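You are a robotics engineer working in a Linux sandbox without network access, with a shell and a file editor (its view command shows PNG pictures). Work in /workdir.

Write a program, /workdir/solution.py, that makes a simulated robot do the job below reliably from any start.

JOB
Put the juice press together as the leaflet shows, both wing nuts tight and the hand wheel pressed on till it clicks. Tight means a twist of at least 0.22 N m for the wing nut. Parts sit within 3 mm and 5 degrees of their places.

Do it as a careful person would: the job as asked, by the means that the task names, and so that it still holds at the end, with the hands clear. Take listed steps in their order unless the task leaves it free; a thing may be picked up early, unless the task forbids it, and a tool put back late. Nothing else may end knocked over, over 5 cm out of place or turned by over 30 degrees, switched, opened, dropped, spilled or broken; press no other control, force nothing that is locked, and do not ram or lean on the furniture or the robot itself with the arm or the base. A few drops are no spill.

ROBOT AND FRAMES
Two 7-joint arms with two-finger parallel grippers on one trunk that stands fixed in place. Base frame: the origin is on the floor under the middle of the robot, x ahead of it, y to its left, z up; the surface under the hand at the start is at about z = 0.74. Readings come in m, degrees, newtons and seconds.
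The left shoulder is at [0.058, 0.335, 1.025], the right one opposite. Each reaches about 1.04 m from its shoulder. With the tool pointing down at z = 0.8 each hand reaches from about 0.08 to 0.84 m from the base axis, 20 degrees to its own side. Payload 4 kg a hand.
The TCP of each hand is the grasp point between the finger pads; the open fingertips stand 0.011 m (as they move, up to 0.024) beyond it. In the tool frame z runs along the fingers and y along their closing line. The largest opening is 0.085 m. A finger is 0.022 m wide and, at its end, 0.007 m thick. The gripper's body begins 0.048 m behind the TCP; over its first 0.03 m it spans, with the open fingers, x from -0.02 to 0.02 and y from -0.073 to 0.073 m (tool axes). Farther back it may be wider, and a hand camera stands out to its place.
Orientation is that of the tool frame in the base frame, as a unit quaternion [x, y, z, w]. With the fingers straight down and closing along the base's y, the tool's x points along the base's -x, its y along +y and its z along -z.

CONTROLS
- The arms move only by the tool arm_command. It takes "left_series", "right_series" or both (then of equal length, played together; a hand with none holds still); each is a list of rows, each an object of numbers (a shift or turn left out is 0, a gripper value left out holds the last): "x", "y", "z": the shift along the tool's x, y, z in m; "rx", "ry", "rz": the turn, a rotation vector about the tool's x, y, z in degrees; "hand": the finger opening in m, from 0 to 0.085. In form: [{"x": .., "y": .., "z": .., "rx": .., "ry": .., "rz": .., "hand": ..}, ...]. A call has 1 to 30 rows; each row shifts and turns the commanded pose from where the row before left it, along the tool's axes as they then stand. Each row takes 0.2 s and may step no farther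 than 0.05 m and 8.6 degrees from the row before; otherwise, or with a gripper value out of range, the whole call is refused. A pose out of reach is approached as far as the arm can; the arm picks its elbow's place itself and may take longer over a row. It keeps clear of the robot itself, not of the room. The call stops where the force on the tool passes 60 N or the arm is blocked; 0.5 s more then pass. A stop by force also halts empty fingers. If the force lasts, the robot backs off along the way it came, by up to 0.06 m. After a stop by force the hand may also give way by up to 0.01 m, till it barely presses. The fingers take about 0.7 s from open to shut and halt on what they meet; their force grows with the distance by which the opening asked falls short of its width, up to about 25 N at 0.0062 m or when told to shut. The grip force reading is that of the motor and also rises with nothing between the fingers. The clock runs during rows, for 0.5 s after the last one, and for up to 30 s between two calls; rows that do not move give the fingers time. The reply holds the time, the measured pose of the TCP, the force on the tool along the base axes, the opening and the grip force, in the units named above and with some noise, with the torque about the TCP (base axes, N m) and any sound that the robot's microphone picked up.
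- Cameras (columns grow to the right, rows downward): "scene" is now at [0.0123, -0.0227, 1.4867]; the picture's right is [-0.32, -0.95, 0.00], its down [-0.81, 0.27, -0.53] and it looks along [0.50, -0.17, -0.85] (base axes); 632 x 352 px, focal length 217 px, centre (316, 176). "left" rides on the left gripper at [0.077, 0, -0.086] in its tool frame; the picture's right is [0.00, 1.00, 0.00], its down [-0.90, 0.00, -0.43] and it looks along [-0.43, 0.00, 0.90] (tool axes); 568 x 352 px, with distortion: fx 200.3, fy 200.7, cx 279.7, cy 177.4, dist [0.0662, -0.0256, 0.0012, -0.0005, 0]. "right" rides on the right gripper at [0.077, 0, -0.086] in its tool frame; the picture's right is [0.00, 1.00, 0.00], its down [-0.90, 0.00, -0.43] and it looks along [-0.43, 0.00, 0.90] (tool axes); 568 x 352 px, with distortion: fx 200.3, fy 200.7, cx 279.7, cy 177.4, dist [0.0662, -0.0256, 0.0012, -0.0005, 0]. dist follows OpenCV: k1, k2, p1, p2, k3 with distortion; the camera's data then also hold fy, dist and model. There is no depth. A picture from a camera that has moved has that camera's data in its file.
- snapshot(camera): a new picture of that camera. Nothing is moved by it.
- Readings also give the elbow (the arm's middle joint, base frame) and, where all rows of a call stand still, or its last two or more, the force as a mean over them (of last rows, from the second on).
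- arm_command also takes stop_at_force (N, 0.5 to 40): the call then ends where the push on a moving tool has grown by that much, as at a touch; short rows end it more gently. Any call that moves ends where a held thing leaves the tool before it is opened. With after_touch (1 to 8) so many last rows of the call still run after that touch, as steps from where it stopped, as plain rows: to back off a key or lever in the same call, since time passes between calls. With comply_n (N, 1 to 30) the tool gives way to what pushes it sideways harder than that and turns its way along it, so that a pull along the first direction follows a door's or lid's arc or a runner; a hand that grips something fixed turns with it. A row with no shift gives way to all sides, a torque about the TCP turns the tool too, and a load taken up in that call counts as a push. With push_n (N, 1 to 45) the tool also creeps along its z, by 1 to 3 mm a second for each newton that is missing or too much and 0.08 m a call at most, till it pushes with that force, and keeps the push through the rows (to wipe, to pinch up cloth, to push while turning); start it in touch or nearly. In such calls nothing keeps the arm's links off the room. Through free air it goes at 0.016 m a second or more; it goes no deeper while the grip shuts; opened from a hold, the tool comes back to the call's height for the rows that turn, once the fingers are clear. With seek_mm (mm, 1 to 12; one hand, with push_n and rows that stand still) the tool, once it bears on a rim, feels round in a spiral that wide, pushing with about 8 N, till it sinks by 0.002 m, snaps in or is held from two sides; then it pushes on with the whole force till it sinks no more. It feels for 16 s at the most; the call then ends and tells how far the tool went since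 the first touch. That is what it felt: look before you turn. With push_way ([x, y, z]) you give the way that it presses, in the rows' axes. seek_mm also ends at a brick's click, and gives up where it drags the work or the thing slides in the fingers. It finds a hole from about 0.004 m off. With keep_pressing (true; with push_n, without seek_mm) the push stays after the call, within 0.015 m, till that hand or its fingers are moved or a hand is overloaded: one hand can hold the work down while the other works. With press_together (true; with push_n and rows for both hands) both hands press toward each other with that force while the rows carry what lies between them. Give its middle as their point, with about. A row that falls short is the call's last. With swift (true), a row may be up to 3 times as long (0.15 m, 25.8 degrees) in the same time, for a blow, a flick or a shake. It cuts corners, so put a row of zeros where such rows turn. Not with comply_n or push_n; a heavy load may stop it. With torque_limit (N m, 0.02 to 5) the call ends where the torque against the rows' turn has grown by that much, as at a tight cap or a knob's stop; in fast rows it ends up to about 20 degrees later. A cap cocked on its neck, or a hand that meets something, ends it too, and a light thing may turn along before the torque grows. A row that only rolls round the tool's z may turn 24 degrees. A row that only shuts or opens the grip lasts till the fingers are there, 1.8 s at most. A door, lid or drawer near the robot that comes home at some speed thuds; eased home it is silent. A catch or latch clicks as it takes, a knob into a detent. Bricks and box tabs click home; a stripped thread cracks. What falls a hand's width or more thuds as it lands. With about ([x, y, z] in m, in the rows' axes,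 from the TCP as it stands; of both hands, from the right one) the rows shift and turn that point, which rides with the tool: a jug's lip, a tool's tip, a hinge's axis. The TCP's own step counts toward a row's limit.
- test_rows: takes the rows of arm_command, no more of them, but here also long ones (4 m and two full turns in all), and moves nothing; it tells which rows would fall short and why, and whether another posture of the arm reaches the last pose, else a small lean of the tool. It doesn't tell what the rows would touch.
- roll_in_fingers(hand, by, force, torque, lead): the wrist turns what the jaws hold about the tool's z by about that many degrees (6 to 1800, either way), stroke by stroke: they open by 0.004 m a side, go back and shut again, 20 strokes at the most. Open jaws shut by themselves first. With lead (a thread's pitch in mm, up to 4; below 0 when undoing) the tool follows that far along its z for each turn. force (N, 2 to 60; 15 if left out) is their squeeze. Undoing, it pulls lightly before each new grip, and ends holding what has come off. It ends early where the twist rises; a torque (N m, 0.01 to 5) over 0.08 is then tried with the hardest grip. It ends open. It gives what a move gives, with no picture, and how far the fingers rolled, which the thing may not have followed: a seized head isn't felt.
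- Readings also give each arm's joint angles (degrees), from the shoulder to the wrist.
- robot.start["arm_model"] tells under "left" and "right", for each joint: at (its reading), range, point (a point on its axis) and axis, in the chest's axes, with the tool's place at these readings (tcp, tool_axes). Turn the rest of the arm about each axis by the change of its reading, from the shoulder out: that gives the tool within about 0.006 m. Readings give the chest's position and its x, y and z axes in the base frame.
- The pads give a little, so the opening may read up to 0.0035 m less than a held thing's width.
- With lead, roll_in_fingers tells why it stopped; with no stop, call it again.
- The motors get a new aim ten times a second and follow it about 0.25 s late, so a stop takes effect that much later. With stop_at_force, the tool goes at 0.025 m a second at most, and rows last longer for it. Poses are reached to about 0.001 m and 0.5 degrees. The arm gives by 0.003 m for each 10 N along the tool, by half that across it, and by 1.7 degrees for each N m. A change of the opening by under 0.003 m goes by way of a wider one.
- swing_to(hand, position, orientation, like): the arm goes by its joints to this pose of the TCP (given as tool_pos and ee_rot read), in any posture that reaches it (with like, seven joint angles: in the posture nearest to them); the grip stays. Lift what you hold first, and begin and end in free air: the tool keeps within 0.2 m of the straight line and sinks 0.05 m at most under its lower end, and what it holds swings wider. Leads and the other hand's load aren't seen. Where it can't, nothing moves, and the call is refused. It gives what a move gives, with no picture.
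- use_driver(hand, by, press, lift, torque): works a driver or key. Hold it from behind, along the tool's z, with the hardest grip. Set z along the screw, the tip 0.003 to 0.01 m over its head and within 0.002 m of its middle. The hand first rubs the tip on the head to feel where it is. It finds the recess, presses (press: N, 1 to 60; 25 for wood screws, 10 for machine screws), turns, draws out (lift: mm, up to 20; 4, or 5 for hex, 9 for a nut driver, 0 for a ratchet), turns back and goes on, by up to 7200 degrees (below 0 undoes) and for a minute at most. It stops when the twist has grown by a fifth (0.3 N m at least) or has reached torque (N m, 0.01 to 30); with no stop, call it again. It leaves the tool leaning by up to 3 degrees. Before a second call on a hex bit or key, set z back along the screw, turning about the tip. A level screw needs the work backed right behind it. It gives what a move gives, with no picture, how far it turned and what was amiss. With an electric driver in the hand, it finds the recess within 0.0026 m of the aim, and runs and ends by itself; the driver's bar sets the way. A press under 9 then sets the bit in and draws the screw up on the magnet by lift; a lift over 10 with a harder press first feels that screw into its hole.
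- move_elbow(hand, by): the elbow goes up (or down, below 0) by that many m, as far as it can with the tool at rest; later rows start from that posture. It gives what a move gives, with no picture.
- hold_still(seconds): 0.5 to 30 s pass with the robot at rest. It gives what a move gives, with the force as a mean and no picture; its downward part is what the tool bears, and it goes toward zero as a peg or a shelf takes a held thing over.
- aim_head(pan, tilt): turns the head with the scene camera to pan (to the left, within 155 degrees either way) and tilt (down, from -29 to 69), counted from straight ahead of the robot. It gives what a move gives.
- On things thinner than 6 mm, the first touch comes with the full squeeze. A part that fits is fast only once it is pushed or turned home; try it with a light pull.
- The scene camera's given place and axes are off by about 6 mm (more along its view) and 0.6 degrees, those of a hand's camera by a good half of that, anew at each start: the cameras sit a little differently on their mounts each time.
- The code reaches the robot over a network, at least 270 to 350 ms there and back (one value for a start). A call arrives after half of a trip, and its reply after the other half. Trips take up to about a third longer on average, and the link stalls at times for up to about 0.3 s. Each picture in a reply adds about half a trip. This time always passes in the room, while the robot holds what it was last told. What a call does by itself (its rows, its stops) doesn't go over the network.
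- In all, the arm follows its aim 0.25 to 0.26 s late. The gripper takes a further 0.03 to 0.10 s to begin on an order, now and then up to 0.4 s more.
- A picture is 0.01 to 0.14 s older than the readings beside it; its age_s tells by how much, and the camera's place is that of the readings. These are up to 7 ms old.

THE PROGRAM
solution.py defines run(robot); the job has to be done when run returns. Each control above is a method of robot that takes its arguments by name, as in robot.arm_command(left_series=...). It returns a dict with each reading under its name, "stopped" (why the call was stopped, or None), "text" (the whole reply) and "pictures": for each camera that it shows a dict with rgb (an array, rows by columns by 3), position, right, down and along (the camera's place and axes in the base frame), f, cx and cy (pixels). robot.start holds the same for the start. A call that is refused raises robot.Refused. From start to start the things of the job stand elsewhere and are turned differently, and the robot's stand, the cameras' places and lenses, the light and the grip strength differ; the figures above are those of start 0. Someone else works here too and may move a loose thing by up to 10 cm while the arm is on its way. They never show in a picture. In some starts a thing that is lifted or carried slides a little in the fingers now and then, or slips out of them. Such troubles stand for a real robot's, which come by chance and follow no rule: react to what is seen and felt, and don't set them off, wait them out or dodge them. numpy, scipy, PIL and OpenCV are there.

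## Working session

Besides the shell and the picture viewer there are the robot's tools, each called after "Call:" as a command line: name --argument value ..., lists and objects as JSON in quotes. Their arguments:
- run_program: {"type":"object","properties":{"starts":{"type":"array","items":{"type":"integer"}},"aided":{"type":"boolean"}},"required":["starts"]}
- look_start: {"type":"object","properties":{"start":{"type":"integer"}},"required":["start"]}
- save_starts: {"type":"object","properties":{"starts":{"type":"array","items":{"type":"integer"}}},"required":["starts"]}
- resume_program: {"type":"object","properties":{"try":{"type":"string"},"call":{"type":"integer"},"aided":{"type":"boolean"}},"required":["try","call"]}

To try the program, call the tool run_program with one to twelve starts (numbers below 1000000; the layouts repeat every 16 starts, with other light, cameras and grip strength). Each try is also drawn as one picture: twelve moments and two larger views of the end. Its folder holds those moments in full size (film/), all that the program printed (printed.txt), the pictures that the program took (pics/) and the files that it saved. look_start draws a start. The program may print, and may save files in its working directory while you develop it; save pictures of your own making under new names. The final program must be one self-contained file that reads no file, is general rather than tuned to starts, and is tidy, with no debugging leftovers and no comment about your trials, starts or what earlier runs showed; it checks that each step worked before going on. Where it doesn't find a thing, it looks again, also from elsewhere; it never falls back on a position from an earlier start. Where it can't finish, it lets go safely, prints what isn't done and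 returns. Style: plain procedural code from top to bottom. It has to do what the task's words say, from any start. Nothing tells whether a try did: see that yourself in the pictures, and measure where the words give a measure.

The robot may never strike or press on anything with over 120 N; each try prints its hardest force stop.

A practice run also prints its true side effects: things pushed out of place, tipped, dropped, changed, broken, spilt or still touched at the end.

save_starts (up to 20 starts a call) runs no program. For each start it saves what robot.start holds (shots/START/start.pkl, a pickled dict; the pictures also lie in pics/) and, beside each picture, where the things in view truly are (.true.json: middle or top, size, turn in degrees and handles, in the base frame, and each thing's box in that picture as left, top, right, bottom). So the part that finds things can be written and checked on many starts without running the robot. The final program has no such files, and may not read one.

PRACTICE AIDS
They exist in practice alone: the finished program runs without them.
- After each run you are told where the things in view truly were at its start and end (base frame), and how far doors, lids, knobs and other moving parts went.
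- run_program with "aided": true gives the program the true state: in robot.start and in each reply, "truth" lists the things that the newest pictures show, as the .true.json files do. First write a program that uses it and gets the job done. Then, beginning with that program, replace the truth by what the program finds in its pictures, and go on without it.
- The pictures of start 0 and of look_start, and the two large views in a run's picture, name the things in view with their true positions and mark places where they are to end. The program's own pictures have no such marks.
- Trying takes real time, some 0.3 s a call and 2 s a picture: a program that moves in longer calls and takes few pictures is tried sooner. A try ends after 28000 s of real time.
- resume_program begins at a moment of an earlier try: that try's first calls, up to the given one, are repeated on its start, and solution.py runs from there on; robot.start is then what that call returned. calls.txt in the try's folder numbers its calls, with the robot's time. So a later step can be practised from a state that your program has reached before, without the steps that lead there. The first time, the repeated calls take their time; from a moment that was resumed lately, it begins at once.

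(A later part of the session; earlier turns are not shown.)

```bash
cd /workdir; cat src/15_shapes.py src/20_pictures.py src/50_look.py
```

```text
# ---------------------------------------------------------------- the things
# A thing's place is (x, y, yaw, height of its underside, tip about its x, tip about its y). It is made of
# solids, each a rounded box: (x, y, half length, half width, radius, foot, top). A radius below 0 makes a hole.
# The "patch" solids show the thing's colour at its "level"; they and the "marks" have outlines that
# can be fitted; "others" hide these; the "bulk" is what stands in the hand's way. Turned by its
# "period" a thing looks the same; 0 means round.

def disc(radius, foot, top, x=0.0, y=0.0):
    return x, y, 0, 0, radius, foot, top


def box(half_x, half_y, foot, top, x=0.0, y=0.0):
    return x, y, half_x, half_y, 0, foot, top


def shape_of(colour, level, patch, marks=(), others=(), bulk=None, period=0, tint=None):
    return Record(colour=colour, level=level, patch=patch, seen=[*patch, *marks], others=list(others), period=period,
                  bulk=bulk or [solid for solid in (*patch, *marks, *others) if solid[4] >= 0], tint=tint or colour)


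POST, SOCKET, POCKET, RIM, BOARD_TOP = 0.112, 0.1067, 0.062, 0.092, 0.012
SLOTS = [(0.04 * column - 0.1, 0.07 * row - 0.035) for row in range(2) for column in range(6)]
BOARD = box(0.1243, 0.0546, 0, 0.0106)
SLOT_WALLS = [box(0.116, 0.009, 0.012, 0.026, 0, y) for y in (-0.035, 0.035)]
FEET = [box(0.0217, 0.1343, 0, 0.011), box(0.036, 0.0193, 0, 0.016, -0.086), disc(0.017, 0.012, 0.0378, -SOCKET)]
POSTS = [box(0.015, 0.005, 0.012, 0.024, -0.135)] + [
    solid for y in (-POST, POST) for solid in (disc(0.012, 0.012, 0.034, 0, y), disc(0.008, 0.034, 0.196, 0, y))]
SHAPES = {
    'base': shape_of('red', 0.03, [disc(RIM, 0.0205, 0.0387), *FEET], others=[disc(0.072, 0.02, 0.042), *POSTS], period=360,
                     bulk=[disc(RIM, 0.0205, 0.028), *FEET, *POSTS,
                           *(disc(0.02, 0.0205, 0.041, *0.072 * direction(angle)) for angle in range(0, 360, 15))]),
    'rack': shape_of('yellow', 0.010, [BOARD], others=SLOT_WALLS, period=180),
    'leaflet': shape_of('white', 0.008, [box(0.012, 0.21, 0, 0.04, 0.012)], period=360, others=[
        box(0.075 - 0.0125 * k, 0.22, 0, 0.043 * (k + 1), 0.085 + 0.0125 * k) for k in range(6)]),
    'drain plate': shape_of('cream', 0.004, [disc(0.0503, 0, 0.0044)], others=[disc(0.011, 0.004, 0.030)]),
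    'strainer': shape_of('dark', 0.027, [disc(0.0068, 0.0194, 0.0307)],
                         bulk=[disc(0.011, 0, 0.016), disc(0.015, 0.016, 0.018), disc(0.007, 0.018, 0.034)]),
    'fallen strainer': shape_of('dark', 0.02, [disc(0.0068, 0.019, 0.033)], [disc(0.0108, 0, 0.016), disc(0.0148, 0.016, 0.019)],
                                tint='any'),
    'stave': shape_of('oak', 0.095, [box(0.0118, 0.0048, 0.002, 0.098)], period=180, bulk=[box(0.012, 0.005, 0, 0.1)]),
    'hoop': shape_of('dark', 0.012, [disc(0.0735, -0.001, 0.0157), disc(-0.0516, -0.001, 0.0135)]),
    'press head': shape_of('yellow', 0.010, [disc(0.049, 0, 0.0124)], period=180, tint='any', marks=[
        box(0.1275, 0.0127, 0.0685, 0.086), disc(-0.0047, 0.086, 0.086, POST), disc(-0.0047, 0.086, 0.086, -POST)],
        others=[disc(0.012, 0.012, 0.116)]),
    'wing nut': shape_of('brass', 0.010, [disc(0.0092, 0, 0.0103), disc(-0.0038, 0.0103, 0.0103)], period=180, marks=[
        box(0.0036, 0.002, 0.0074, 0.0186, x) for x in (-0.0156, 0.0156)], others=[box(0.013, 0.002, 0.004, 0.013)],
        bulk=[disc(0.0092, 0, 0.0103), box(0.021, 0.002, 0.008, 0.019)]),
    'hand wheel': shape_of('dark', 0.020, [disc(0.0243, 0.0136, 0.0243)], period=60, marks=[disc(0.015, 0, 0.014)] + [
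        disc(0.0105, 0.0136, 0.0243, *0.0155 * direction(angle)) for angle in range(0, 360, 60)],
        bulk=[disc(0.015, 0, 0.014), disc(0.026, 0.014, 0.026)]),
}
LYING = {'stave': [(90, 0), (0, 90)], 'strainer': [(0, 76)], 'wing nut': [(90, 0), (128, 0), (0, 50)],
         'hand wheel': [(0, 52), (0, 90), (0, 180)], 'hoop': [(0, 20), (0, 45)], 'drain plate': [(0, 15)], 'press head': [(80, 0), (112, 0), (0, 41)]}
WOODEN = ('oak', 'yellow', 'brass')
TINTS = {'red': [(1, -2, 1)], 'yellow': [(0, 1, -1)], 'brass': [(0, 1, -1)], 'dark': [(-0.6, -0.4, 0)], 'cream': [(0.6, 0.4, 0)],
         'oak': [(0, 1, -1), (0.6, 0, -0.6)], 'any': [(0.3, 0.4, 0.3), (-0.3, -0.4, -0.3), (0, 1, -1)]}


def rack_with(slots):
    """The rack's shape with staves in these slots."""
    return shape_of('yellow', 0.010, [BOARD], [box(0.0114, 0.0045, 0.012, 0.1086, x, y) for x, y in slots], SLOT_WALLS)


def outline(solid):
    """Corners of a solid, counterclockwise; those of a hole clockwise."""
    x, y, half_x, half_y, radius = solid[:5]
    if radius:
        return abs(radius) * direction(np.sign(radius) * np.arange(0, 360, 7.5)) + [x, y]
    return np.array([[1, 1], [-1, 1], [-1, -1], [1, -1]]) * [half_x, half_y] + [x, y]


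def corners_of(solid):
    return np.vstack([np.insert(outline(solid), 2, z, 1) for z in solid[5:]])


def top_of(kind):
    return max(solid[6] for solid in SHAPES[kind].bulk)


def standing(point, yaw, z):
    return np.array([*point[:2], yaw, z, 0, 0], float)


def attitude(place):
    """A thing's own axes, as columns."""
    return cv2.Rodrigues(np.radians(place[2]) * UP)[0] @ cv2.Rodrigues(np.radians([*place[4:], 0]))[0]


def in_room(points, place):
    return points @ attitude(place).T + place[[0, 1, 3]]


def hull_of(kind, place):
    """Points all over a thing."""
    return in_room(np.vstack([np.insert(resampled(outline(solid), 0.012), 2, z, 1) for solid in SHAPES[kind].bulk
                              for z in np.linspace(*solid[5:], int((solid[6] - solid[5]) / 0.03) + 2)]), place)


def middle_of(kind, place):
    return in_room(top_of(kind) / 2 * UP, place)


def tip_of(place):
    return abs(wrap(np.hypot(*place[4:])))


def tipped(kind, spot, yaw, tip):
    """The place of a thing that is tipped, turned and laid with its patch over a spot."""
    place = np.array([0, 0, yaw, 0, *tip], float)
    place[:2] = spot[:2] - in_room(np.mean(SHAPES[kind].patch[0][5:]) * UP, place)[:2]
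    place[3] = spot[3] - in_room(np.vstack([corners_of(solid) for solid in SHAPES[kind].bulk]), place)[:, 2].min()
    return place


def pillars(things):
    """The solids of things as rows of (x, y, cos, sin, half length, half width, radius, top)."""
    rows = []
    for thing in things:
        if tip_of(thing.place):
            rows += [(x, y, 1, 0, 0, 0, 0.004, z + 0.003) for x, y, z in hull_of(thing.kind, thing.place)]
        else:
            rows += [(*placed(solid[:2], thing.place), *direction(thing.place[2]), *solid[2:5], solid[6] + thing.place[3])
                     for solid in SHAPES[thing.kind].bulk]
    return np.array(rows).reshape(-1, 8)


def beside(points, rows):
    """Level distance from each point to each pillar."""
    x, y = points[..., 0, None] - rows[:, 0], points[..., 1, None] - rows[:, 1]
    along, across = abs(x * rows[:, 2] + y * rows[:, 3]) - rows[:, 4], abs(y * rows[:, 2] - x * rows[:, 3]) - rows[:, 5]
    return np.hypot(np.maximum(along, 0), np.maximum(across, 0)) + np.minimum(np.maximum(along, across), 0) - rows[:, 6]



def room_round(points, rows):
    """About how far each point is from the nearest pillar."""
    return np.maximum(beside(points, rows), points[..., 2, None] - rows[:, 7]).min(-1)

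# ---------------------------------------------------------------- pictures

def lens(picture, x, y):
    k1, k2, p1, p2, k3 = picture.distortion
    r2 = np.minimum(x * x + y * y, 3.2)
    gain = 1 + r2 * (k1 + r2 * (k2 + r2 * k3))
    return (picture.fx * (x * gain + 2 * p1 * x * y + p2 * (r2 + 2 * x * x)) + picture.cx,
            picture.fy * (y * gain + 2 * p2 * x * y + p1 * (r2 + 2 * y * y)) + picture.cy)


def camera_of(picture, mount=None):
    """Place and axes of the camera, corrected for its shift and turn on the mount and for the arm's offset."""
    mount = now.mount[picture.hand] if mount is None else mount
    return (picture.position + picture.frame @ mount[:3] + [*mount[6:], 0],
            picture.frame @ Rotation.from_rotvec(mount[3:6], degrees=True).as_matrix())


def project(picture, points, mount=None):
    """Pixels of points, and whether each lies in the picture, clear of the fingers."""
    position, frame = camera_of(picture, mount)
    x, y, depth = np.moveaxis((points - position) @ frame, -1, 0)
    x, y = x / np.maximum(depth, 0.01), y / np.maximum(depth, 0.01)
    u, v = lens(picture, x, y)
    rows, columns = picture.rgb.shape[:2]
    hidden = (y > 0.52) | (y > 0.13) & (abs(x) > 3.65 * picture.opening) & (y > 0.5 * abs(x) - 0.16)
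    return np.stack([u, v], -1), (depth > 0.01) & (u > 3) & (v > 3) & (u < columns - 4) & (v < rows - 4) & ~hidden


def ground(centre, reach, cell, z):
    """A level grid of points."""
    x, y = (np.arange(-r, r + cell / 2, cell) + c for c, r in zip(centre, np.broadcast_to(reach, 2)))
    return np.stack(np.meshgrid(x, y, [z], indexing='ij'), -1)[:, :, 0]


def from_above(picture, grid):
    """The picture's colours at the points of a grid, and where it shows them."""
    pixels, shown = project(picture, grid)
    return cv2.remap(picture.rgb, pixels.astype(np.float32), None, cv2.INTER_LINEAR), shown


def prepared(hand, data, opening):
    """A camera's picture with its colours scaled so that the grey table reads 1."""
    picture = Record(hand=hand, rgb=data['rgb'].astype(np.float32), position=np.array(data['position']),
                     frame=np.c_[data['right'], data['down'], data['along']], cx=data['cx'], cy=data['cy'],
                     fx=data['f'], fy=data.get('fy', data['f']), distortion=data.get('dist', np.zeros(5)),
                     opening=opening, tinted={})
    picture.heights, picture.alike = np.zeros((2, *picture.rgb.shape[:2]), np.float32)
    if hand not in now.grey:
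        colours, shown = from_above(picture, ground((0.6, -0.15), (0.25, 0.45), 0.004, TABLE))
        now.grey[hand] = np.median(colours[shown], axis=0)
    colours, shown = from_above(picture, ground(picture.position, 0.9 * (picture.position[2] - TABLE), 0.004, TABLE))
    tint = colours / now.grey[hand]
    colours = colours[shown & (tint.max(-1) < 1.25 * tint.min(-1))]
    if len(colours) > 100:
        brightness = colours.mean(1)
        now.grey[hand] = np.median(colours[brightness > 0.6 * np.percentile(brightness, 90)], axis=0)
    picture.rgb /= now.grey[hand]
    return picture


def at(image, pixels):
    """An image's values at pixels."""
    columns, rows = np.moveaxis(np.clip(pixels.round(), 0, np.subtract(image.shape[1::-1], 1)).astype(int), -1, 0)
    return image[rows, columns]


def visible(picture, points):
    """Like project, but points behind the things that are marked in the picture don't show."""
    pixels, shown = project(picture, points)
    return pixels, shown & (at(picture.heights, pixels) < points[..., 2] + 0.005)


def mark(pictures, known, kind):
    """Note at each pixel the height of the known thing that shows there, and whether its colour may be like that of
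    this kind of thing. So may that of the leaflet, and of all beyond the table."""
    colour = SHAPES[kind].colour
    alike = ('white', *(WOODEN if colour in WOODEN else [colour]))
    border = np.insert(resampled(now.table, 0.03), 2, TABLE, 1)
    layers = [(TABLE, False, np.linspace(border, border.mean(0), 15).reshape(-1, 3))]
    for thing in known:
        for solid in SHAPES[thing.kind].bulk:
            levels = np.linspace(*solid[5:], int((solid[6] - solid[5]) / 0.012) + 2)
            loop = np.vstack([outline(solid), resampled(outline(solid), 0.02)])
            for pair in zip(levels, levels[1:]):
                points = in_room(np.vstack([np.insert(loop, 2, z, 1) for z in pair]), thing.place)
                layers.append((points[:, 2].mean(), SHAPES[thing.kind].colour in alike, points))
    for picture in pictures:
        heights, like = (np.full(picture.rgb.shape[:2], value, np.float32) for value in (0, 1))
        for height, is_alike, points in sorted(layers, key=lambda layer: layer[0]):
            pixels = project(picture, points)[0]
            pixels = pixels[abs(pixels).max(1) < 1500].round().astype(np.int32)
            for image, value in ((heights, height), (like, is_alike)) if len(pixels) else ():
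                cv2.fillConvexPoly(image, cv2.convexHull(pixels), float(value))
        picture.heights, picture.alike = heights, cv2.dilate(like, np.ones((5, 5)))


def look(hand):
    return prepared(hand, now.robot.snapshot(camera=hand)['pictures'][hand], width(hand))



def dazzled(hand, kind):
    """Whether this hand's camera is so bright that a pale thing is lost in it, while the other's is darker."""
    darkest = min(grey.mean() for grey in now.grey.values())
    return SHAPES[kind].colour in ('cream', 'white') and now.grey[hand].mean() > max(215, darkest + 15)


def usable(pictures, kind):
    return [picture for picture in pictures if not dazzled(picture.hand, kind)] or pictures


# ---------------------------------------------------------------- going about and looking

SURVEY = {'right': [(0.36, -0.45), (0.58, -0.42), (0.56, -0.14), (0.36, -0.14)],
          'left': [(0.36, 0.42), (0.58, 0.36), (0.56, 0.1), (0.36, 0.1)]}
WHOLE_TABLE = (0.58, -0.1), (0.42, 0.8)
SURE = {'hoop': 0.35, 'press head': 0.3, 'drain plate': 0.25, 'hand wheel': 0.4, 'wing nut': 0.25, 'strainer': 0.55}


def lifted(pose, height):
    return pose + [0, 0, height, 0, 0]


def travel(hand, pose, opening, way):
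    balls = np.vstack([hand_balls(way.grip.opening), way.load] if way else [hand_balls(opening), hand_balls(width(hand))])
    path = (low_route if way else route)(hand, pose_of(hand), unwound(hand, pose), balls, obstacles(way and way.thing))
    arrived = path is not None and follow(hand, path, opening)
    if way and not holding(way):
        raise Lost
    return arrived


def wound_up(hand):
    """Whether the shoulder has turned far away from the elbow-up posture, or the wrist has flipped over."""
    joints = now.reply[hand + '_joint angles']
    return abs(joints[0] - posture(hand, pose_of(hand))[0][0, 0]) > 55 or joints[5] < 0


def go(hand, pose, opening, way=None):
    """Take a hand over everything to a pose, with the other one out of the way; tells whether it got there.
    With a way, it carries its thing. An arm that winds itself up is set right by its joints."""
    if now.out not in (None, hand) and not go(now.out, PARK[now.out], OPEN):
        raise Trouble(f'the {now.out} hand does not get out of the way')
    now.out = hand
    if travel(hand, pose, opening, way) and (way or not wound_up(hand)):
        return True
    if not travel(hand, PARK[hand], opening, way):
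        shift(hand, max(1.15 - pose_of(hand)[2], 0) * UP)
    if pose_of(hand)[2] > 1.05 and not swing(hand, PARK[hand]) and swing(hand, STRETCHED[hand]):
        swing(hand, PARK[hand])
    return travel(hand, pose, opening, way)


def view(hand, point, roll, lean, height):
    """A picture of a point, from as near to the wanted pose as the hand can reach."""
    outward = bearing(point[:2] - SHOULDER[hand][:2])
    pose = np.array([0, 0, height, outward + 180 + roll, lean])
    camera, sight = axes(pose) @ CAMERA_PLACE, axes(pose) @ [-0.28, 0, 0.96]
    pose[:2] = (point - camera - sight * (point[2] - height - camera[2]) / sight[2])[:2]
    poses = unwound(hand, pose - np.outer(np.arange(0, 0.5, 0.01), [*direction(outward), 0, 0, 0]))
    poses = raised(poses, hand_balls(OPEN), obstacles(), 0.03)
    within = poses[(spare_reach(hand, poses) > 0.008) & (poses[:, 0] > 0.2)]
    if len(within):
        go(hand, within[0], OPEN)
    return look(hand)


def survey():
    """Pictures of the whole table from high up."""
    pictures = []
    for hand in HANDS:
        for x, y in SURVEY[hand]:
            go(hand, np.array([x, y, 1.13, 180, -22]), OPEN)
            pictures.append(look(hand))
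    return pictures


def rack_views():
    point = np.r_[now.rack.place[:2], TABLE + 0.05]
    return [view('left', point, roll, lean, 1.0) for roll, lean in ((-70, 0), (0, -20), (80, 0))]


def add_thing(kind, place):
    now.things.append(Record(kind=kind, place=place, step=None, way=None, just_seen=False))
    return now.things[-1]


def find_fixture(kind, pictures):
    for least in (0.4, 0.3):
        found = [spot for some in (pictures, usable(pictures, kind)) for spot in spots(kind, some, now.things, *WHOLE_TABLE, TABLE)]
        score, place = max(found, key=lambda spot: spot[0], default=(0, None))
        if score > least:
            return add_thing(kind, place)
        pictures += survey()
    raise Trouble(f'the {kind} is not to be seen')


def take_stock():
    """Find the fixed things, set the cameras right by them, and find the loose parts."""
    for hand in HANDS:
        swing(hand, PARK[hand])
    pictures = survey()
    now.table = find_table(pictures)
    now.base = find_fixture('base', pictures)
    find_fixture('leaflet', pictures)
    now.rack = find_fixture('rack', pictures)
    base, rack = (np.r_[thing.place[:2], TABLE + 0.05] for thing in (now.base, now.rack))
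    pictures += rack_views()
    for roll, lean in ((140, 0), (70, 0), (0, -25), (-70, 0), (-140, 0)):
        pictures.append(view('left', base, roll, lean, 1.0))
    for point, roll, lean in ((base, -140, 0), (base, -70, -20), (base, 0, 0), (base, 70, -20), (base, 140, 0), (rack, 70, 0),
                              (rack, 0, -25)):
        pictures.append(view('right', point, roll, lean, 1.0))
    calibrate(pictures, [(now.base, SHAPES['base']), (now.rack, rack_with(SLOTS))])
    if agreement(pictures, SHAPES['base'], now.base.place) < 0.6:
        raise Trouble('the base is not seen clearly enough')
    for place in slot_places():
        add_thing('stave', place)
    for kind in ('hoop', 'press head', 'drain plate', 'hand wheel', 'wing nut', 'wing nut', 'strainer'):
        score, place = find(kind, pictures, now.things, *WHOLE_TABLE)
        if score < SURE[kind]:
            score, place = find(kind, survey(), now.things, *WHOLE_TABLE)
        thing = add_thing(kind, standing(base, 0, TABLE) if place is None else place)
        if score < SURE[kind] and not look_for(thing, middle_of(kind, thing.place), []):
            raise Trouble(f'the {kind} is not to be seen')


def still_there(hand, thing):
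    """Look at a part from close by and correct its place."""
    score, place = find(thing.kind, [look(hand)], others_than(thing), thing.place[:2], 0.012)
    if score < 0.25 or np.linalg.norm(place[:2] - thing.place[:2]) > 0.02:
        return False
    thing.place = place
    return True


def off_place(hand, thing):
    """How far a fitted part is off its place, seen from straight above; infinite if it isn't seen there."""
    shape = SHAPES[thing.kind]
    pictures = [view(hand, middle_of(thing.kind, thing.place), roll, -16, thing.place[3] + 0.13) for roll in (-90, 90)]
    mark(pictures, others_than(thing), thing.kind)
    place = fit(pictures, shape, thing.place, (8, 5, 3, 2), 2)
    return place[:2] - thing.place[:2] if agreement(pictures, shape, place) > 0.3 else np.full(2, np.inf)


def check_rack():
    """The rack stands loose: see where it is now, and with it the staves in it. Gives the pictures of it."""
    standing_in = {index: thing for index, slot in enumerate(slot_places()) for thing in now.things
                   if np.array_equal(thing.place, slot)}
    pictures, shape, old = rack_views(), rack_with([SLOTS[index] for index in standing_in]), now.rack.place
    known = [thing for thing in others_than(now.rack) if thing.kind != 'stave']
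    starts = [standing(spot, old[2] + wrap(spot[2] - old[2], 180), TABLE)
              for _, spot in spots('rack', pictures, known, old[:2], 0.11, TABLE)[:2]]
    fits = [fit(pictures, shape, start, (8, 5, 3, 2)) for start in (old, *starts)]
    place = max(fits, key=lambda place: agreement(pictures, shape, place))
    if agreement(pictures, shape, place) > agreement(pictures, shape, old) + 0.05:
        now.rack.place = place
        for index, thing in standing_in.items():
            thing.place = slot_places()[index]
    return pictures


def settled(kind, place, seats):
    """A place that is nearly upright, made upright. A stave that stands in a seat is turned as the seat is."""
    for seat in seats if kind == 'stave' and tip_of(place) < 12 else ():
        if seat[3] > TABLE and not tip_of(seat) and np.linalg.norm(middle_of(kind, place) - middle_of(kind, seat)) < 0.008:
            return standing(in_room(0.09 * UP, place), *seat[2:4])
    return place if tip_of(place) > 3 else standing(place, *place[2:4])


def look_for(thing, point, seats):
    """Find a part again, however it lies: round this point first, then on the whole table, and last from all sides.
    Tells whether it was found; if not, it is no longer among the known things."""
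    kind, others = thing.kind, others_than(thing)
    pictures = check_rack() if kind == 'stave' else []
    likely = seats = [*seats, thing.place, *(resting_places(thing) if kind == 'stave' else ())]
    surveyed = False
    for turn in (0, 22, -22, 11, -11):
        hand = min(HANDS, key=lambda hand: dazzled(hand, kind) + abs(point[1] - SHOULDER[hand][1] - 0.02))
        pictures += [view(hand, point, roll + turn, 18, 1.0 if kind in ('hoop', 'press head') else 0.91)
                     for roll in (-135, -45, 45, 135)]
        score, place = find_fallen(kind, pictures, others, point[:2], 0.25, likely)
        close = score > 0.3 and np.linalg.norm((middle_of(kind, place) - point)[:2]) < 0.05
        if close and (surveyed or score > 0.6):
            thing.place, thing.just_seen = settled(kind, place, seats), True
            return True
        if close or score < 0.3:
            if surveyed:
                break
            pictures += survey()
            surveyed = True
            score, place = find_fallen(kind, pictures, others, *WHOLE_TABLE, likely)
            if place is None:
                break
        point, likely = middle_of(kind, place), [*likely, place]
    now.things = others
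    return False
```

```bash
cd /workdir; cat src/40_plan.py
```

```text
# ---------------------------------------------------------------- planning

def grip_of(span, opening, pinch, deep, step=15, yaw=0, off=(0, 0)):
    """A way to hold a thing. The fingers, opened this far, close on a span at the pinch height, this far off the
    thing's middle, and reach deep below it. They close at the yaw to the thing's y, or whole steps further round."""
    return Record(span=span, opening=opening, pinch=pinch, deep=deep, step=step, yaw=yaw, off=off)


GRIPS = {
    'drain plate': [grip_of(0.0216, 0.042, 0.019, 0.010)],
    'strainer': [grip_of(0.014, 0.032, 0.028, 0.006)],
    'stave': [grip_of(0.010, 0.022, 0.087, 0.012, 180), grip_of(0.024, 0.0325, 0.091, 0.010, 180, yaw=90)],
    'hoop': [grip_of(0.022, 0.038, 0.009, 0.007, off=(0, y)) for y in (-0.0625, 0.0625)],
    'press head': [grip_of(0.026, 0.045, 0.078, 0.010, 180)],
    'wing nut': [grip_of(0.0185, 0.032, 0.006, 0.0045, 180)] + [
        grip_of(0.004, 0.016, 0.012, 0.007, 180, off=(x, 0)) for x in (-0.0235, 0.0235)],
    'hand wheel': [grip_of(0.0516, 0.066, 0.018, 0.009, 60)],
}
FALLEN_GRIPS = dict(GRIPS, **{
    'strainer': [grip_of(0.030, 0.046, 0.017, 0.009)],
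    'stave': [grip_of(span, span + 0.011, pinch, 0.009, 180, yaw) for span, yaw in ((0.010, 0), (0.024, 90))
              for pinch in (0.095, 0.085, 0.07, 0.05)],
    'wing nut': [grip_of(0.0185, 0.032, 0.006, 0.006, 180), grip_of(0.040, 0.054, 0.014, 0.009, 180, yaw=90)],
    'hand wheel': [grip_of(0.0503, 0.066, 0.02, 0.009)],
    'press head': [*GRIPS['press head'], grip_of(0.013, 0.035, 0.045, 0.009, 180, yaw=90)],
})
SIDE_GRIPS = [grip_of(span, span + 0.011, 0.09, 0.009, 180, yaw, side * np.array(off)) for side in (-1, 1)
              for span, yaw, off in ((0.010, 0, (0.009, 0)), (0.010, 0, (0.015, 0)), (0.024, 90, (0, 0.009)))]
LEANS = (0, -8, 8, -16, 16, -24, 24, -32, 32)
STEEPEST = -52, 65  # leaning further, the arm lets its elbow down among the things
TRUNK = np.array([0, 0, 1, 0, 0, 0, 0.15, 2.0])
CRUISE, LOW = 0.845, 0.745


def fingertip(opening):
    """How far the fingertips stand beyond the TCP."""
    return np.sqrt(0.057 ** 2 - (opening / 2 - 0.005) ** 2) - 0.0325


def lowest_finger(opening, lean):
    """The height of the fingertips' lowest corner over the TCP."""
    return -direction(np.abs(lean)) @ [fingertip(opening), 0.011]


def hand_balls(opening):
    """Balls (x, y, z, radius) in the tool's frame that cover the hand."""
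    tip, half = fingertip(opening), opening / 2
    finger = [(x, half + 0.0035, tip - back, 0.0035) for x in (-0.0075, 0, 0.0075) for back in (0.0035, 0.018, 0.033)]
    finger += [(0, half + 0.016, tip - 0.051, 0.014)] + [(0, 0.043 + 0.12 * opening, z, 0.02) for z in (-0.06, -0.08)]
    side = finger + [(-0.047, 0.008, -0.095, 0.017), (0.05, 0.02, -0.165, 0.036)]
    body = [(0, 0, z, 0.042) for z in np.arange(-0.09, -0.32, -0.036)] + [(0.082, 0, -0.097, 0.03), (-0.042, 0, -0.13, 0.022)]
    return np.vstack([side, np.multiply(side, [1, -1, 1, 1]), body])


def load_balls(kind, place, pose):
    """Points all over a thing, in the frame of the tool that holds it."""
    return np.insert((hull_of(kind, place) - pose[:3]) @ axes(pose), 3, 0, 1)


def others_than(thing):
    return [other for other in now.things if other is not thing]


def obstacles(without=None):
    return np.vstack([pillars(others_than(without)), TRUNK])


def spread(poses, balls, rows):
    """Level gap between each ball at each pose and each pillar, and the height of the balls' middles."""
    poses = np.atleast_2d(poses)
    middles = poses[:, None, :3] + np.einsum('nij,bj->nbi', axes(poses), balls[:, :3])
    return beside(middles, rows), middles[..., 2]


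def clearance(poses, balls, rows):
    """The least room that the balls have at each pose. Fingertips and loads may be down on the table."""
    level, height = spread(poses, balls, rows)
    over = height[..., None] - rows[:, 7]
    room = (np.hypot(np.maximum(level, 0), np.maximum(over, 0)) + np.minimum(np.maximum(level, over), 0)).min(-1)
    return (np.where(balls[:, 3] > 0.01, np.minimum(room, height - TABLE), room) - balls[:, 3]).min(-1)


def raised(poses, balls, rows, margin, floor=TABLE):
    """The poses, lifted where needed so that the balls keep a margin over the pillars and the floor."""
    level, height = spread(poses, balls, rows)
    tops = np.maximum(np.where(level < balls[:, 3, None] + margin, rows[:, 7], 0).max(-1), floor)
    lift = np.maximum((tops + balls[:, 3] + margin - height).max(-1), 0)
    return poses + np.outer(lift, [0, 0, 1, 0, 0]).reshape(np.shape(poses))


def routes(hand, start, goal, balls, rows, floor):
    """Paths that rise where they must, cross over the obstacles and the floor and sink again, all within reach."""
    least = min(0, spare_reach(hand, start)[0]) - 0.002
    for detour in [(0, 0)] + [size * direction(angle) for size in (0.06, 0.14) for angle in range(0, 360, 45)]:
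        via = (start + goal) / 2 + [*detour, 0, 0, 0]
        path = np.vstack([start, line(start, via), line(via, goal)])
        need = raised(path * [1, 1, 0, 1, 1], balls, rows, 0.018, floor)[:, 2]
        need = np.maximum(need, np.maximum(np.r_[need[1:], 0], np.r_[0, need[:-1]]))
        need = np.minimum(np.maximum.accumulate(need), np.maximum.accumulate(need[::-1])[::-1])
        path[:, 2] = np.maximum(path[:, 2] if floor > LOW else min(start[2], goal[2]), need)
        corners = np.vstack([start, path, goal])
        path = np.vstack([line(*pair, 0.045) for pair in zip(corners, corners[1:]) if abs(pair[1] - pair[0]).max() > 1e-6] or [goal])
        if spare_reach(hand, path).min() > least:
            yield path


def route(hand, start, goal, balls, rows):
    """A path for the hand, well above the table if it can reach that; None if there is none."""
    return next(chain.from_iterable(routes(hand, start, goal, balls, rows, floor) for floor in (CRUISE, LOW)), None)


def low_route(hand, start, goal, balls, rows):
    """The path on which a load stays lowest, so that it would not fall far; None if there is none."""
    def height_by_length(path):
        return np.linalg.norm(np.diff(path[:, :3], axis=0), axis=1) @ (path[1:, 2] - TABLE)

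    return min(routes(hand, start, goal, balls, rows, LOW), key=height_by_length, default=None)


def holds(hand, place, grip, lean, step):
    """The poses in which a hand holds a thing at this place."""
    poses = np.zeros((360 // step, 5))
    poses[:, 3], poses[:, 4] = place[2] + grip.yaw + np.arange(0, 360, step), lean
    upright, sideways = direction(abs(lean))
    past_pinch = (grip.deep - 0.011 * sideways) / upright
    pinched = place[[0, 1, 3]] + grip.pinch * UP + axes(poses * [1, 1, 1, 1, 0]) @ [*grip.off, 0]
    poses[:, :3] = pinched - axes(poses)[..., 2] * (fingertip(grip.span) - past_pinch)
    return unwound(hand, poses)


def awkwardness(hand, poses, grip, rows):
    """What each pose costs in room, reach and turn of the wrist; infinite where it can't be had."""
    spare = np.minimum(spare_reach(hand, poses), spare_reach(hand, poses + [0, 0, 0.05, 0, 0]))
    room = np.full(len(poses), -1.0)
    if spare.max() > 0:
        room[spare > 0] = clearance(poses[spare > 0], hand_balls(grip.opening), rows)
    roll = poses[:, 3] - bearing(shoulder_to_wrist(hand, poses)) - 180
    cost = 4 * ramp(room, 0.012, 0) ** 2 + 2 * ramp(spare, 0.04, 0) ** 2 + (roll / 180) ** 2 + (poses[:, 4] / 20) ** 2
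    cost += sum(3 * (abs(poses - failed) < [0.01, 0.01, 0.01, 20, 6]).all(1) for failed in now.failed)
    return np.where(room > 0.001, cost, np.inf)


def easiest(hand, place, grip, lean, step, rows):
    """The two easiest holds, with their costs."""
    poses = holds(hand, place, grip, lean, step)
    costs = awkwardness(hand, poses, grip, rows)
    return [(costs[index], poses[index]) for index in costs.argsort()[:2] if costs[index] < np.inf]


def direct(things, target):
    """The easiest way to take one of these like things straight to the target, or None.
    A nut that is to be screwed on has to be held by its boss, with the tool along its axis."""
    kind = things[0].kind
    screwed = kind == 'wing nut' and target[3] > TABLE
    any_yaw = kind in ('wing nut', 'hand wheel')
    around = [obstacles(thing) for thing in things]
    ways = []
    for hand, grip, lean in product(HANDS, GRIPS[kind][:1 if screwed else None], (0,) if screwed else LEANS):
        puts = easiest(hand, target, grip, lean, 15 if any_yaw else grip.step, around[0])
        for thing, rows in zip(things, around) if puts else ():
            for (pick_cost, pick), (put_cost, put) in product(easiest(hand, thing.place, grip, lean, grip.step, rows), puts):
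                ways.append(Record(cost=pick_cost + put_cost + grip.yaw / 90, thing=thing, hand=hand, grip=grip,
                                   pick=pick, put=put, lean=lean, tilt=0, target=target, rows=rows))
    for way in sorted(ways, key=lambda way: way.cost)[:40]:
        way.load = load_balls(kind, way.thing.place, way.pick)
        if route(way.hand, way.pick, way.put, np.vstack([hand_balls(way.grip.opening), way.load]), way.rows) is not None:
            return way
    return None


def slot_places():
    return [standing(placed(slot, now.rack.place), now.rack.place[2], TABLE + BOARD_TOP) for slot in SLOTS]


def free_points(rows, near):
    """Points of the table with room round them; the nearest first."""
    points = [point for point in ground((0.5, -0.1), (0.25, 0.65), 0.05, TABLE).reshape(-1, 3)
              if cv2.pointPolygonTest(now.table, tuple(point[:2]), True) > 0.09 and beside(point, rows).min() > 0.06]
    return sorted(points, key=lambda point: np.linalg.norm(point[:2] - near[:2]))


def resting_places(thing):
    """Free places where a thing can be set down on its way; the nearest first."""
    if thing.kind == 'stave':
        return [place for place in sorted(slot_places(), key=lambda place: np.linalg.norm(place[:2] - thing.place[:2]))
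                if all(np.linalg.norm(other.place[:2] - place[:2]) > 0.015 for other in now.things if other.kind == 'stave')]
    rows = obstacles(thing)
    places = [standing(point, thing.place[2], TABLE) for point in free_points(rows, thing.place)]
    return [place for place in places if beside(hull_of(thing.kind, place), rows).min() > 0.03]


def resting_pose(way, start):
    """The easiest pose that puts the held thing on a free part of the table, or None.
    A thing that will not be upright yet needs room for the leaning hand that takes it again."""
    hand, balls = way.hand, np.vstack([hand_balls(way.grip.opening), way.load])
    poses = np.array([[*point, yaw, way.lean] for point in free_points(way.rows, start)[:60] for yaw in range(0, 360, 30)])
    if not len(poses):
        return None
    leaning = unwound(hand, poses * [1, 1, 1, 1, 0] + [0, 0, 0.02, 0, -37])
    poses[:, :2] -= (axes(poses) @ way.load[:, :3].mean(0))[:, :2]
    poses[:, 2] -= min((way.load[:, :3] @ axes(poses[0])[2]).min(), lowest_finger(way.grip.span, way.lean) - 0.002)
    poses = unwound(hand, poses)
    costs = awkwardness(hand, poses, way.grip, way.rows) + 4 * np.linalg.norm(poses[:, :2] - start[:2], axis=1)
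    if way.tilt > 5:
        costs += np.minimum(awkwardness(hand, leaning, grip_of(0, OPEN, 0, 0), way.rows), 20)
    costs[room_round(shoulder_to_wrist(hand, poses) + SHOULDER[hand], way.rows[:-1]) < 0.1] = np.inf
    for index in costs.argsort()[:min(12, np.isfinite(costs).sum())]:
        if (clearance(poses[index], way.load, way.rows)[0] > 0.02
                and route(hand, start, poses[index], balls, way.rows) is not None):
            return poses[index]
    return None


def fallen_holds(thing, grip, rows):
    """Poses that hold a fallen thing with the fingertips off the floor, each with the turn that would set it upright."""
    frame, middle = attitude(thing.place), middle_of(thing.kind, thing.place)
    most_slant = 0.135 if grip.step < 180 else 0.87 if thing.kind == 'stave' and grip.yaw else 0.5
    for end, spin in product((1, -1) if thing.kind == 'stave' else (1,), range(0, 360, grip.step)):
        closing, axis = frame[:, :2] @ direction(spin + grip.yaw + 90), end * frame[:, 2]
        if abs(closing[2]) < most_slant:
            yaw = bearing(closing) - 90
            pinched = middle + axis * (grip.pinch - top_of(thing.kind) / 2) + frame[:, :2] @ placed(grip.off, (0, 0, spin))
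            poses = np.array([[*pinched, yaw, lean] for lean in (-45, -37, -28, -15, 0, 15, 30)])
            poses[:, :3] -= axes(poses)[..., 2] * (fingertip(grip.span) - grip.deep)
            fingers = np.vstack([balls[balls[:, 3] < 0.01] for balls in (hand_balls(grip.span), hand_balls(grip.opening))])
            floor = np.vstack([rows[rows[:, 7] < pinched[2] - 0.003], TRUNK])
            yield raised(poses, fingers, floor, 0.0025), np.degrees(np.arctan2(axis[:2] @ direction(yaw), axis[2]))


def off_the_table(way):
    """Whether the hand, at the way's lean, stays clear of the table when its load stands on it."""
    balls, up = hand_balls(way.grip.opening), axes([0, 0, 0, 0, way.lean])[2]
    return (balls[:, :3] @ up - balls[:, 3])[balls[:, 3] > 0.01].min() > (way.load[:, :3] @ up).min() + 0.003


def righting(thing, brushed=()):
    """The easiest way to set a fallen thing on the table: upright, or as nearly so as a hand can turn it at once.
    The fingers may brush some things, but as little as they can."""
    firm = [other for other in others_than(thing) if all(other is not loose for loose in brushed)]
    rows, ways = np.vstack([pillars(firm), TRUNK]), []
    leaning_stave = thing.kind == 'stave' and tip_of(thing.place) < 40
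    other_leans = () if thing.kind == 'stave' else (-45, -30, 30, 45, 60)
    for hand, grip in product(HANDS, FALLEN_GRIPS[thing.kind] + (SIDE_GRIPS if leaning_stave else [])):
        for poses, tip in fallen_holds(thing, grip, rows):
            poses = unwound(hand, poses)
            costs = awkwardness(hand, poses, grip, rows) + 40 * abs(grip.pinch - 0.07)
            costs += leaning_stave * 200 * np.linalg.norm(grip.off)
            costs += 20 * ramp(clearance(poses, hand_balls(grip.opening), obstacles(thing)), 0, -0.009)
            costs[clearance(poses, hand_balls(grip.span), rows) < 0.0015] = np.inf
            for cost, pose in zip(costs[costs < np.inf], poses[costs < np.inf]):
                load = load_balls(thing.kind, thing.place, pose)
                for lean in (pose[4] + tip, pose[4], *other_leans):
                    tilt = abs(wrap(pose[4] + tip - lean))
                    ways.append(Record(cost=cost + (lean / 30) ** 2 + min((tilt / 10) ** 2, 15 + tilt / 5), thing=thing,
                                       hand=hand, grip=grip, pick=pose, lean=lean, tilt=tilt, target=None, rows=rows, load=load))
    ways = [way for way in ways if STEEPEST[0] < way.lean < STEEPEST[1] and off_the_table(way)]
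    ways.sort(key=lambda way: way.cost)
    return next((way for way in ways[:30] if resting_pose(way, way.pick) is not None), None)


def pushing(thing):
    """The best way to push a thing that lies on the table into the open with the shut fingers, or None."""
    rows, points, middle = obstacles(thing), hull_of(thing.kind, thing.place), middle_of(thing.kind, thing.place)
    tall = rows[rows[:, 7] > TABLE + 0.07]

    def tightness(step):
        return (np.mean(ramp(room_round(points + step, rows), 0.012, -0.004))
                + 0.3 * ramp(beside(middle + step, tall).min(), 0.1, 0.03))

    grip, ways = grip_of(0, 0, 0, 0), []
    for size, angle in product((0.025, 0.05), range(0, 360, 20)):
        ahead = np.r_[direction(angle), 0]
        step = size * ahead
        if (tightness(step / 3) > tightness(0) + 0.03 or tightness(step) > tightness(0) - 0.03
                or cv2.pointPolygonTest(now.table, tuple((middle + step)[:2]), True) < 0.06):
            continue
        in_line = points[abs((points - middle) @ np.cross(UP, ahead)) < 0.016]
        spot = middle + (((in_line - middle) @ ahead).min() - 0.018) * ahead
        poses = np.array([[*spot, yaw, lean] for yaw in range(0, 360, 15) for lean in (0, -15, 15, -30, 30, -45)])
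        poses[:, :3] -= axes(poses)[..., 2] * fingertip(0)
        poses[:, 2] = TABLE + 0.003 - lowest_finger(0, poses[:, 4])
        step += 0.008 * ahead
        for hand in HANDS:
            poses = unwound(hand, poses)
            costs = awkwardness(hand, poses, grip, obstacles())
            costs += sum(awkwardness(hand, poses + [*part * step, 0, 0], grip, rows) for part in (0.5, 1)) / 2
            ways.append(Record(cost=costs.min() + 30 * tightness(step), thing=thing, hand=hand, grip=grip,
                               pick=poses[costs.argmin()], step=step, target=None, rows=rows))
    return min((way for way in ways if way.cost < np.inf), key=lambda way: way.cost, default=None)


def free_of(thing, target):
    """Whether another thing of the same kind has room at the target."""
    return room_round(hull_of(thing.kind, target), pillars([thing])).min() > 0.004


def unblocking(fallen, target):
    """A way to take off a part that keeps the hand from a fallen one: a stave on to the target, or else aside."""
    def distance(place):
        return np.linalg.norm(place[:2] - middle_of(fallen.kind, fallen.place)[:2])

    everything = now.things
    movable = [thing for thing in others_than(fallen) if not tip_of(thing.place) and (
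        thing.kind == fallen.kind == 'stave' or thing.kind in ('press head', 'hoop') and not thing.step)]
    for reach in (0.12, 0.2):
        close_by = [thing for thing in movable if distance(thing.place) < reach]
        now.things = [thing for thing in everything if all(thing is not other for other in close_by)]
        helps = righting(fallen)
        now.things = everything
        if not helps:
            continue
        balls = hand_balls(helps.grip.opening)
        for thing in sorted(close_by, key=lambda thing: clearance(helps.pick, balls, pillars([thing]))[0]):
            aside = [place for place in resting_places(thing) if distance(place) > max(reach, distance(thing.place) + 0.05)]
            onward = thing.kind == fallen.kind and not thing.step and free_of(fallen, target)
            for place in [target] if onward else aside[:12]:
                way = direct([thing], place)
                if way:
                    return way
    return None


def by_stages(things, target):
    """The easiest next move towards the target: straight there, or else to a place from where it is easier."""
    best = direct(things, target)
    bar = best.cost - 1.5 if best else np.inf
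    for thing in things if bar > 1.5 else ():
        for place in resting_places(thing)[:25]:
            first = direct([thing], place)
            if first and first.cost < bar:
                stand, thing.place = thing.place, place
                onward = direct([thing], target)
                thing.place = stand
                if onward and onward.cost < bar:
                    best, bar = first, max(first.cost, onward.cost) - 0.5
    return best


def plan(things, target):
    """The next move with one of these like things. One that has gone astray comes first, unless no hand gets at it yet."""
    urgent = [thing for thing in things if tip_of(thing.place)] or [thing for thing in things if thing.just_seen] or things
    first = urgent[0]
    rest = [thing for thing in things if thing is not first and not tip_of(thing.place)]
    way = (not tip_of(first.place) and by_stages(urgent, target) or righting(first)
           or unblocking(first, target) or pushing(first)
           or rest and free_of(first, target) and by_stages(rest, target)
           or righting(first, [thing for thing in now.things if thing.kind == 'stave' and not thing.step]))
    if not way:
        raise Trouble(f'no hand can get at the {first.kind}')
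    return way
```

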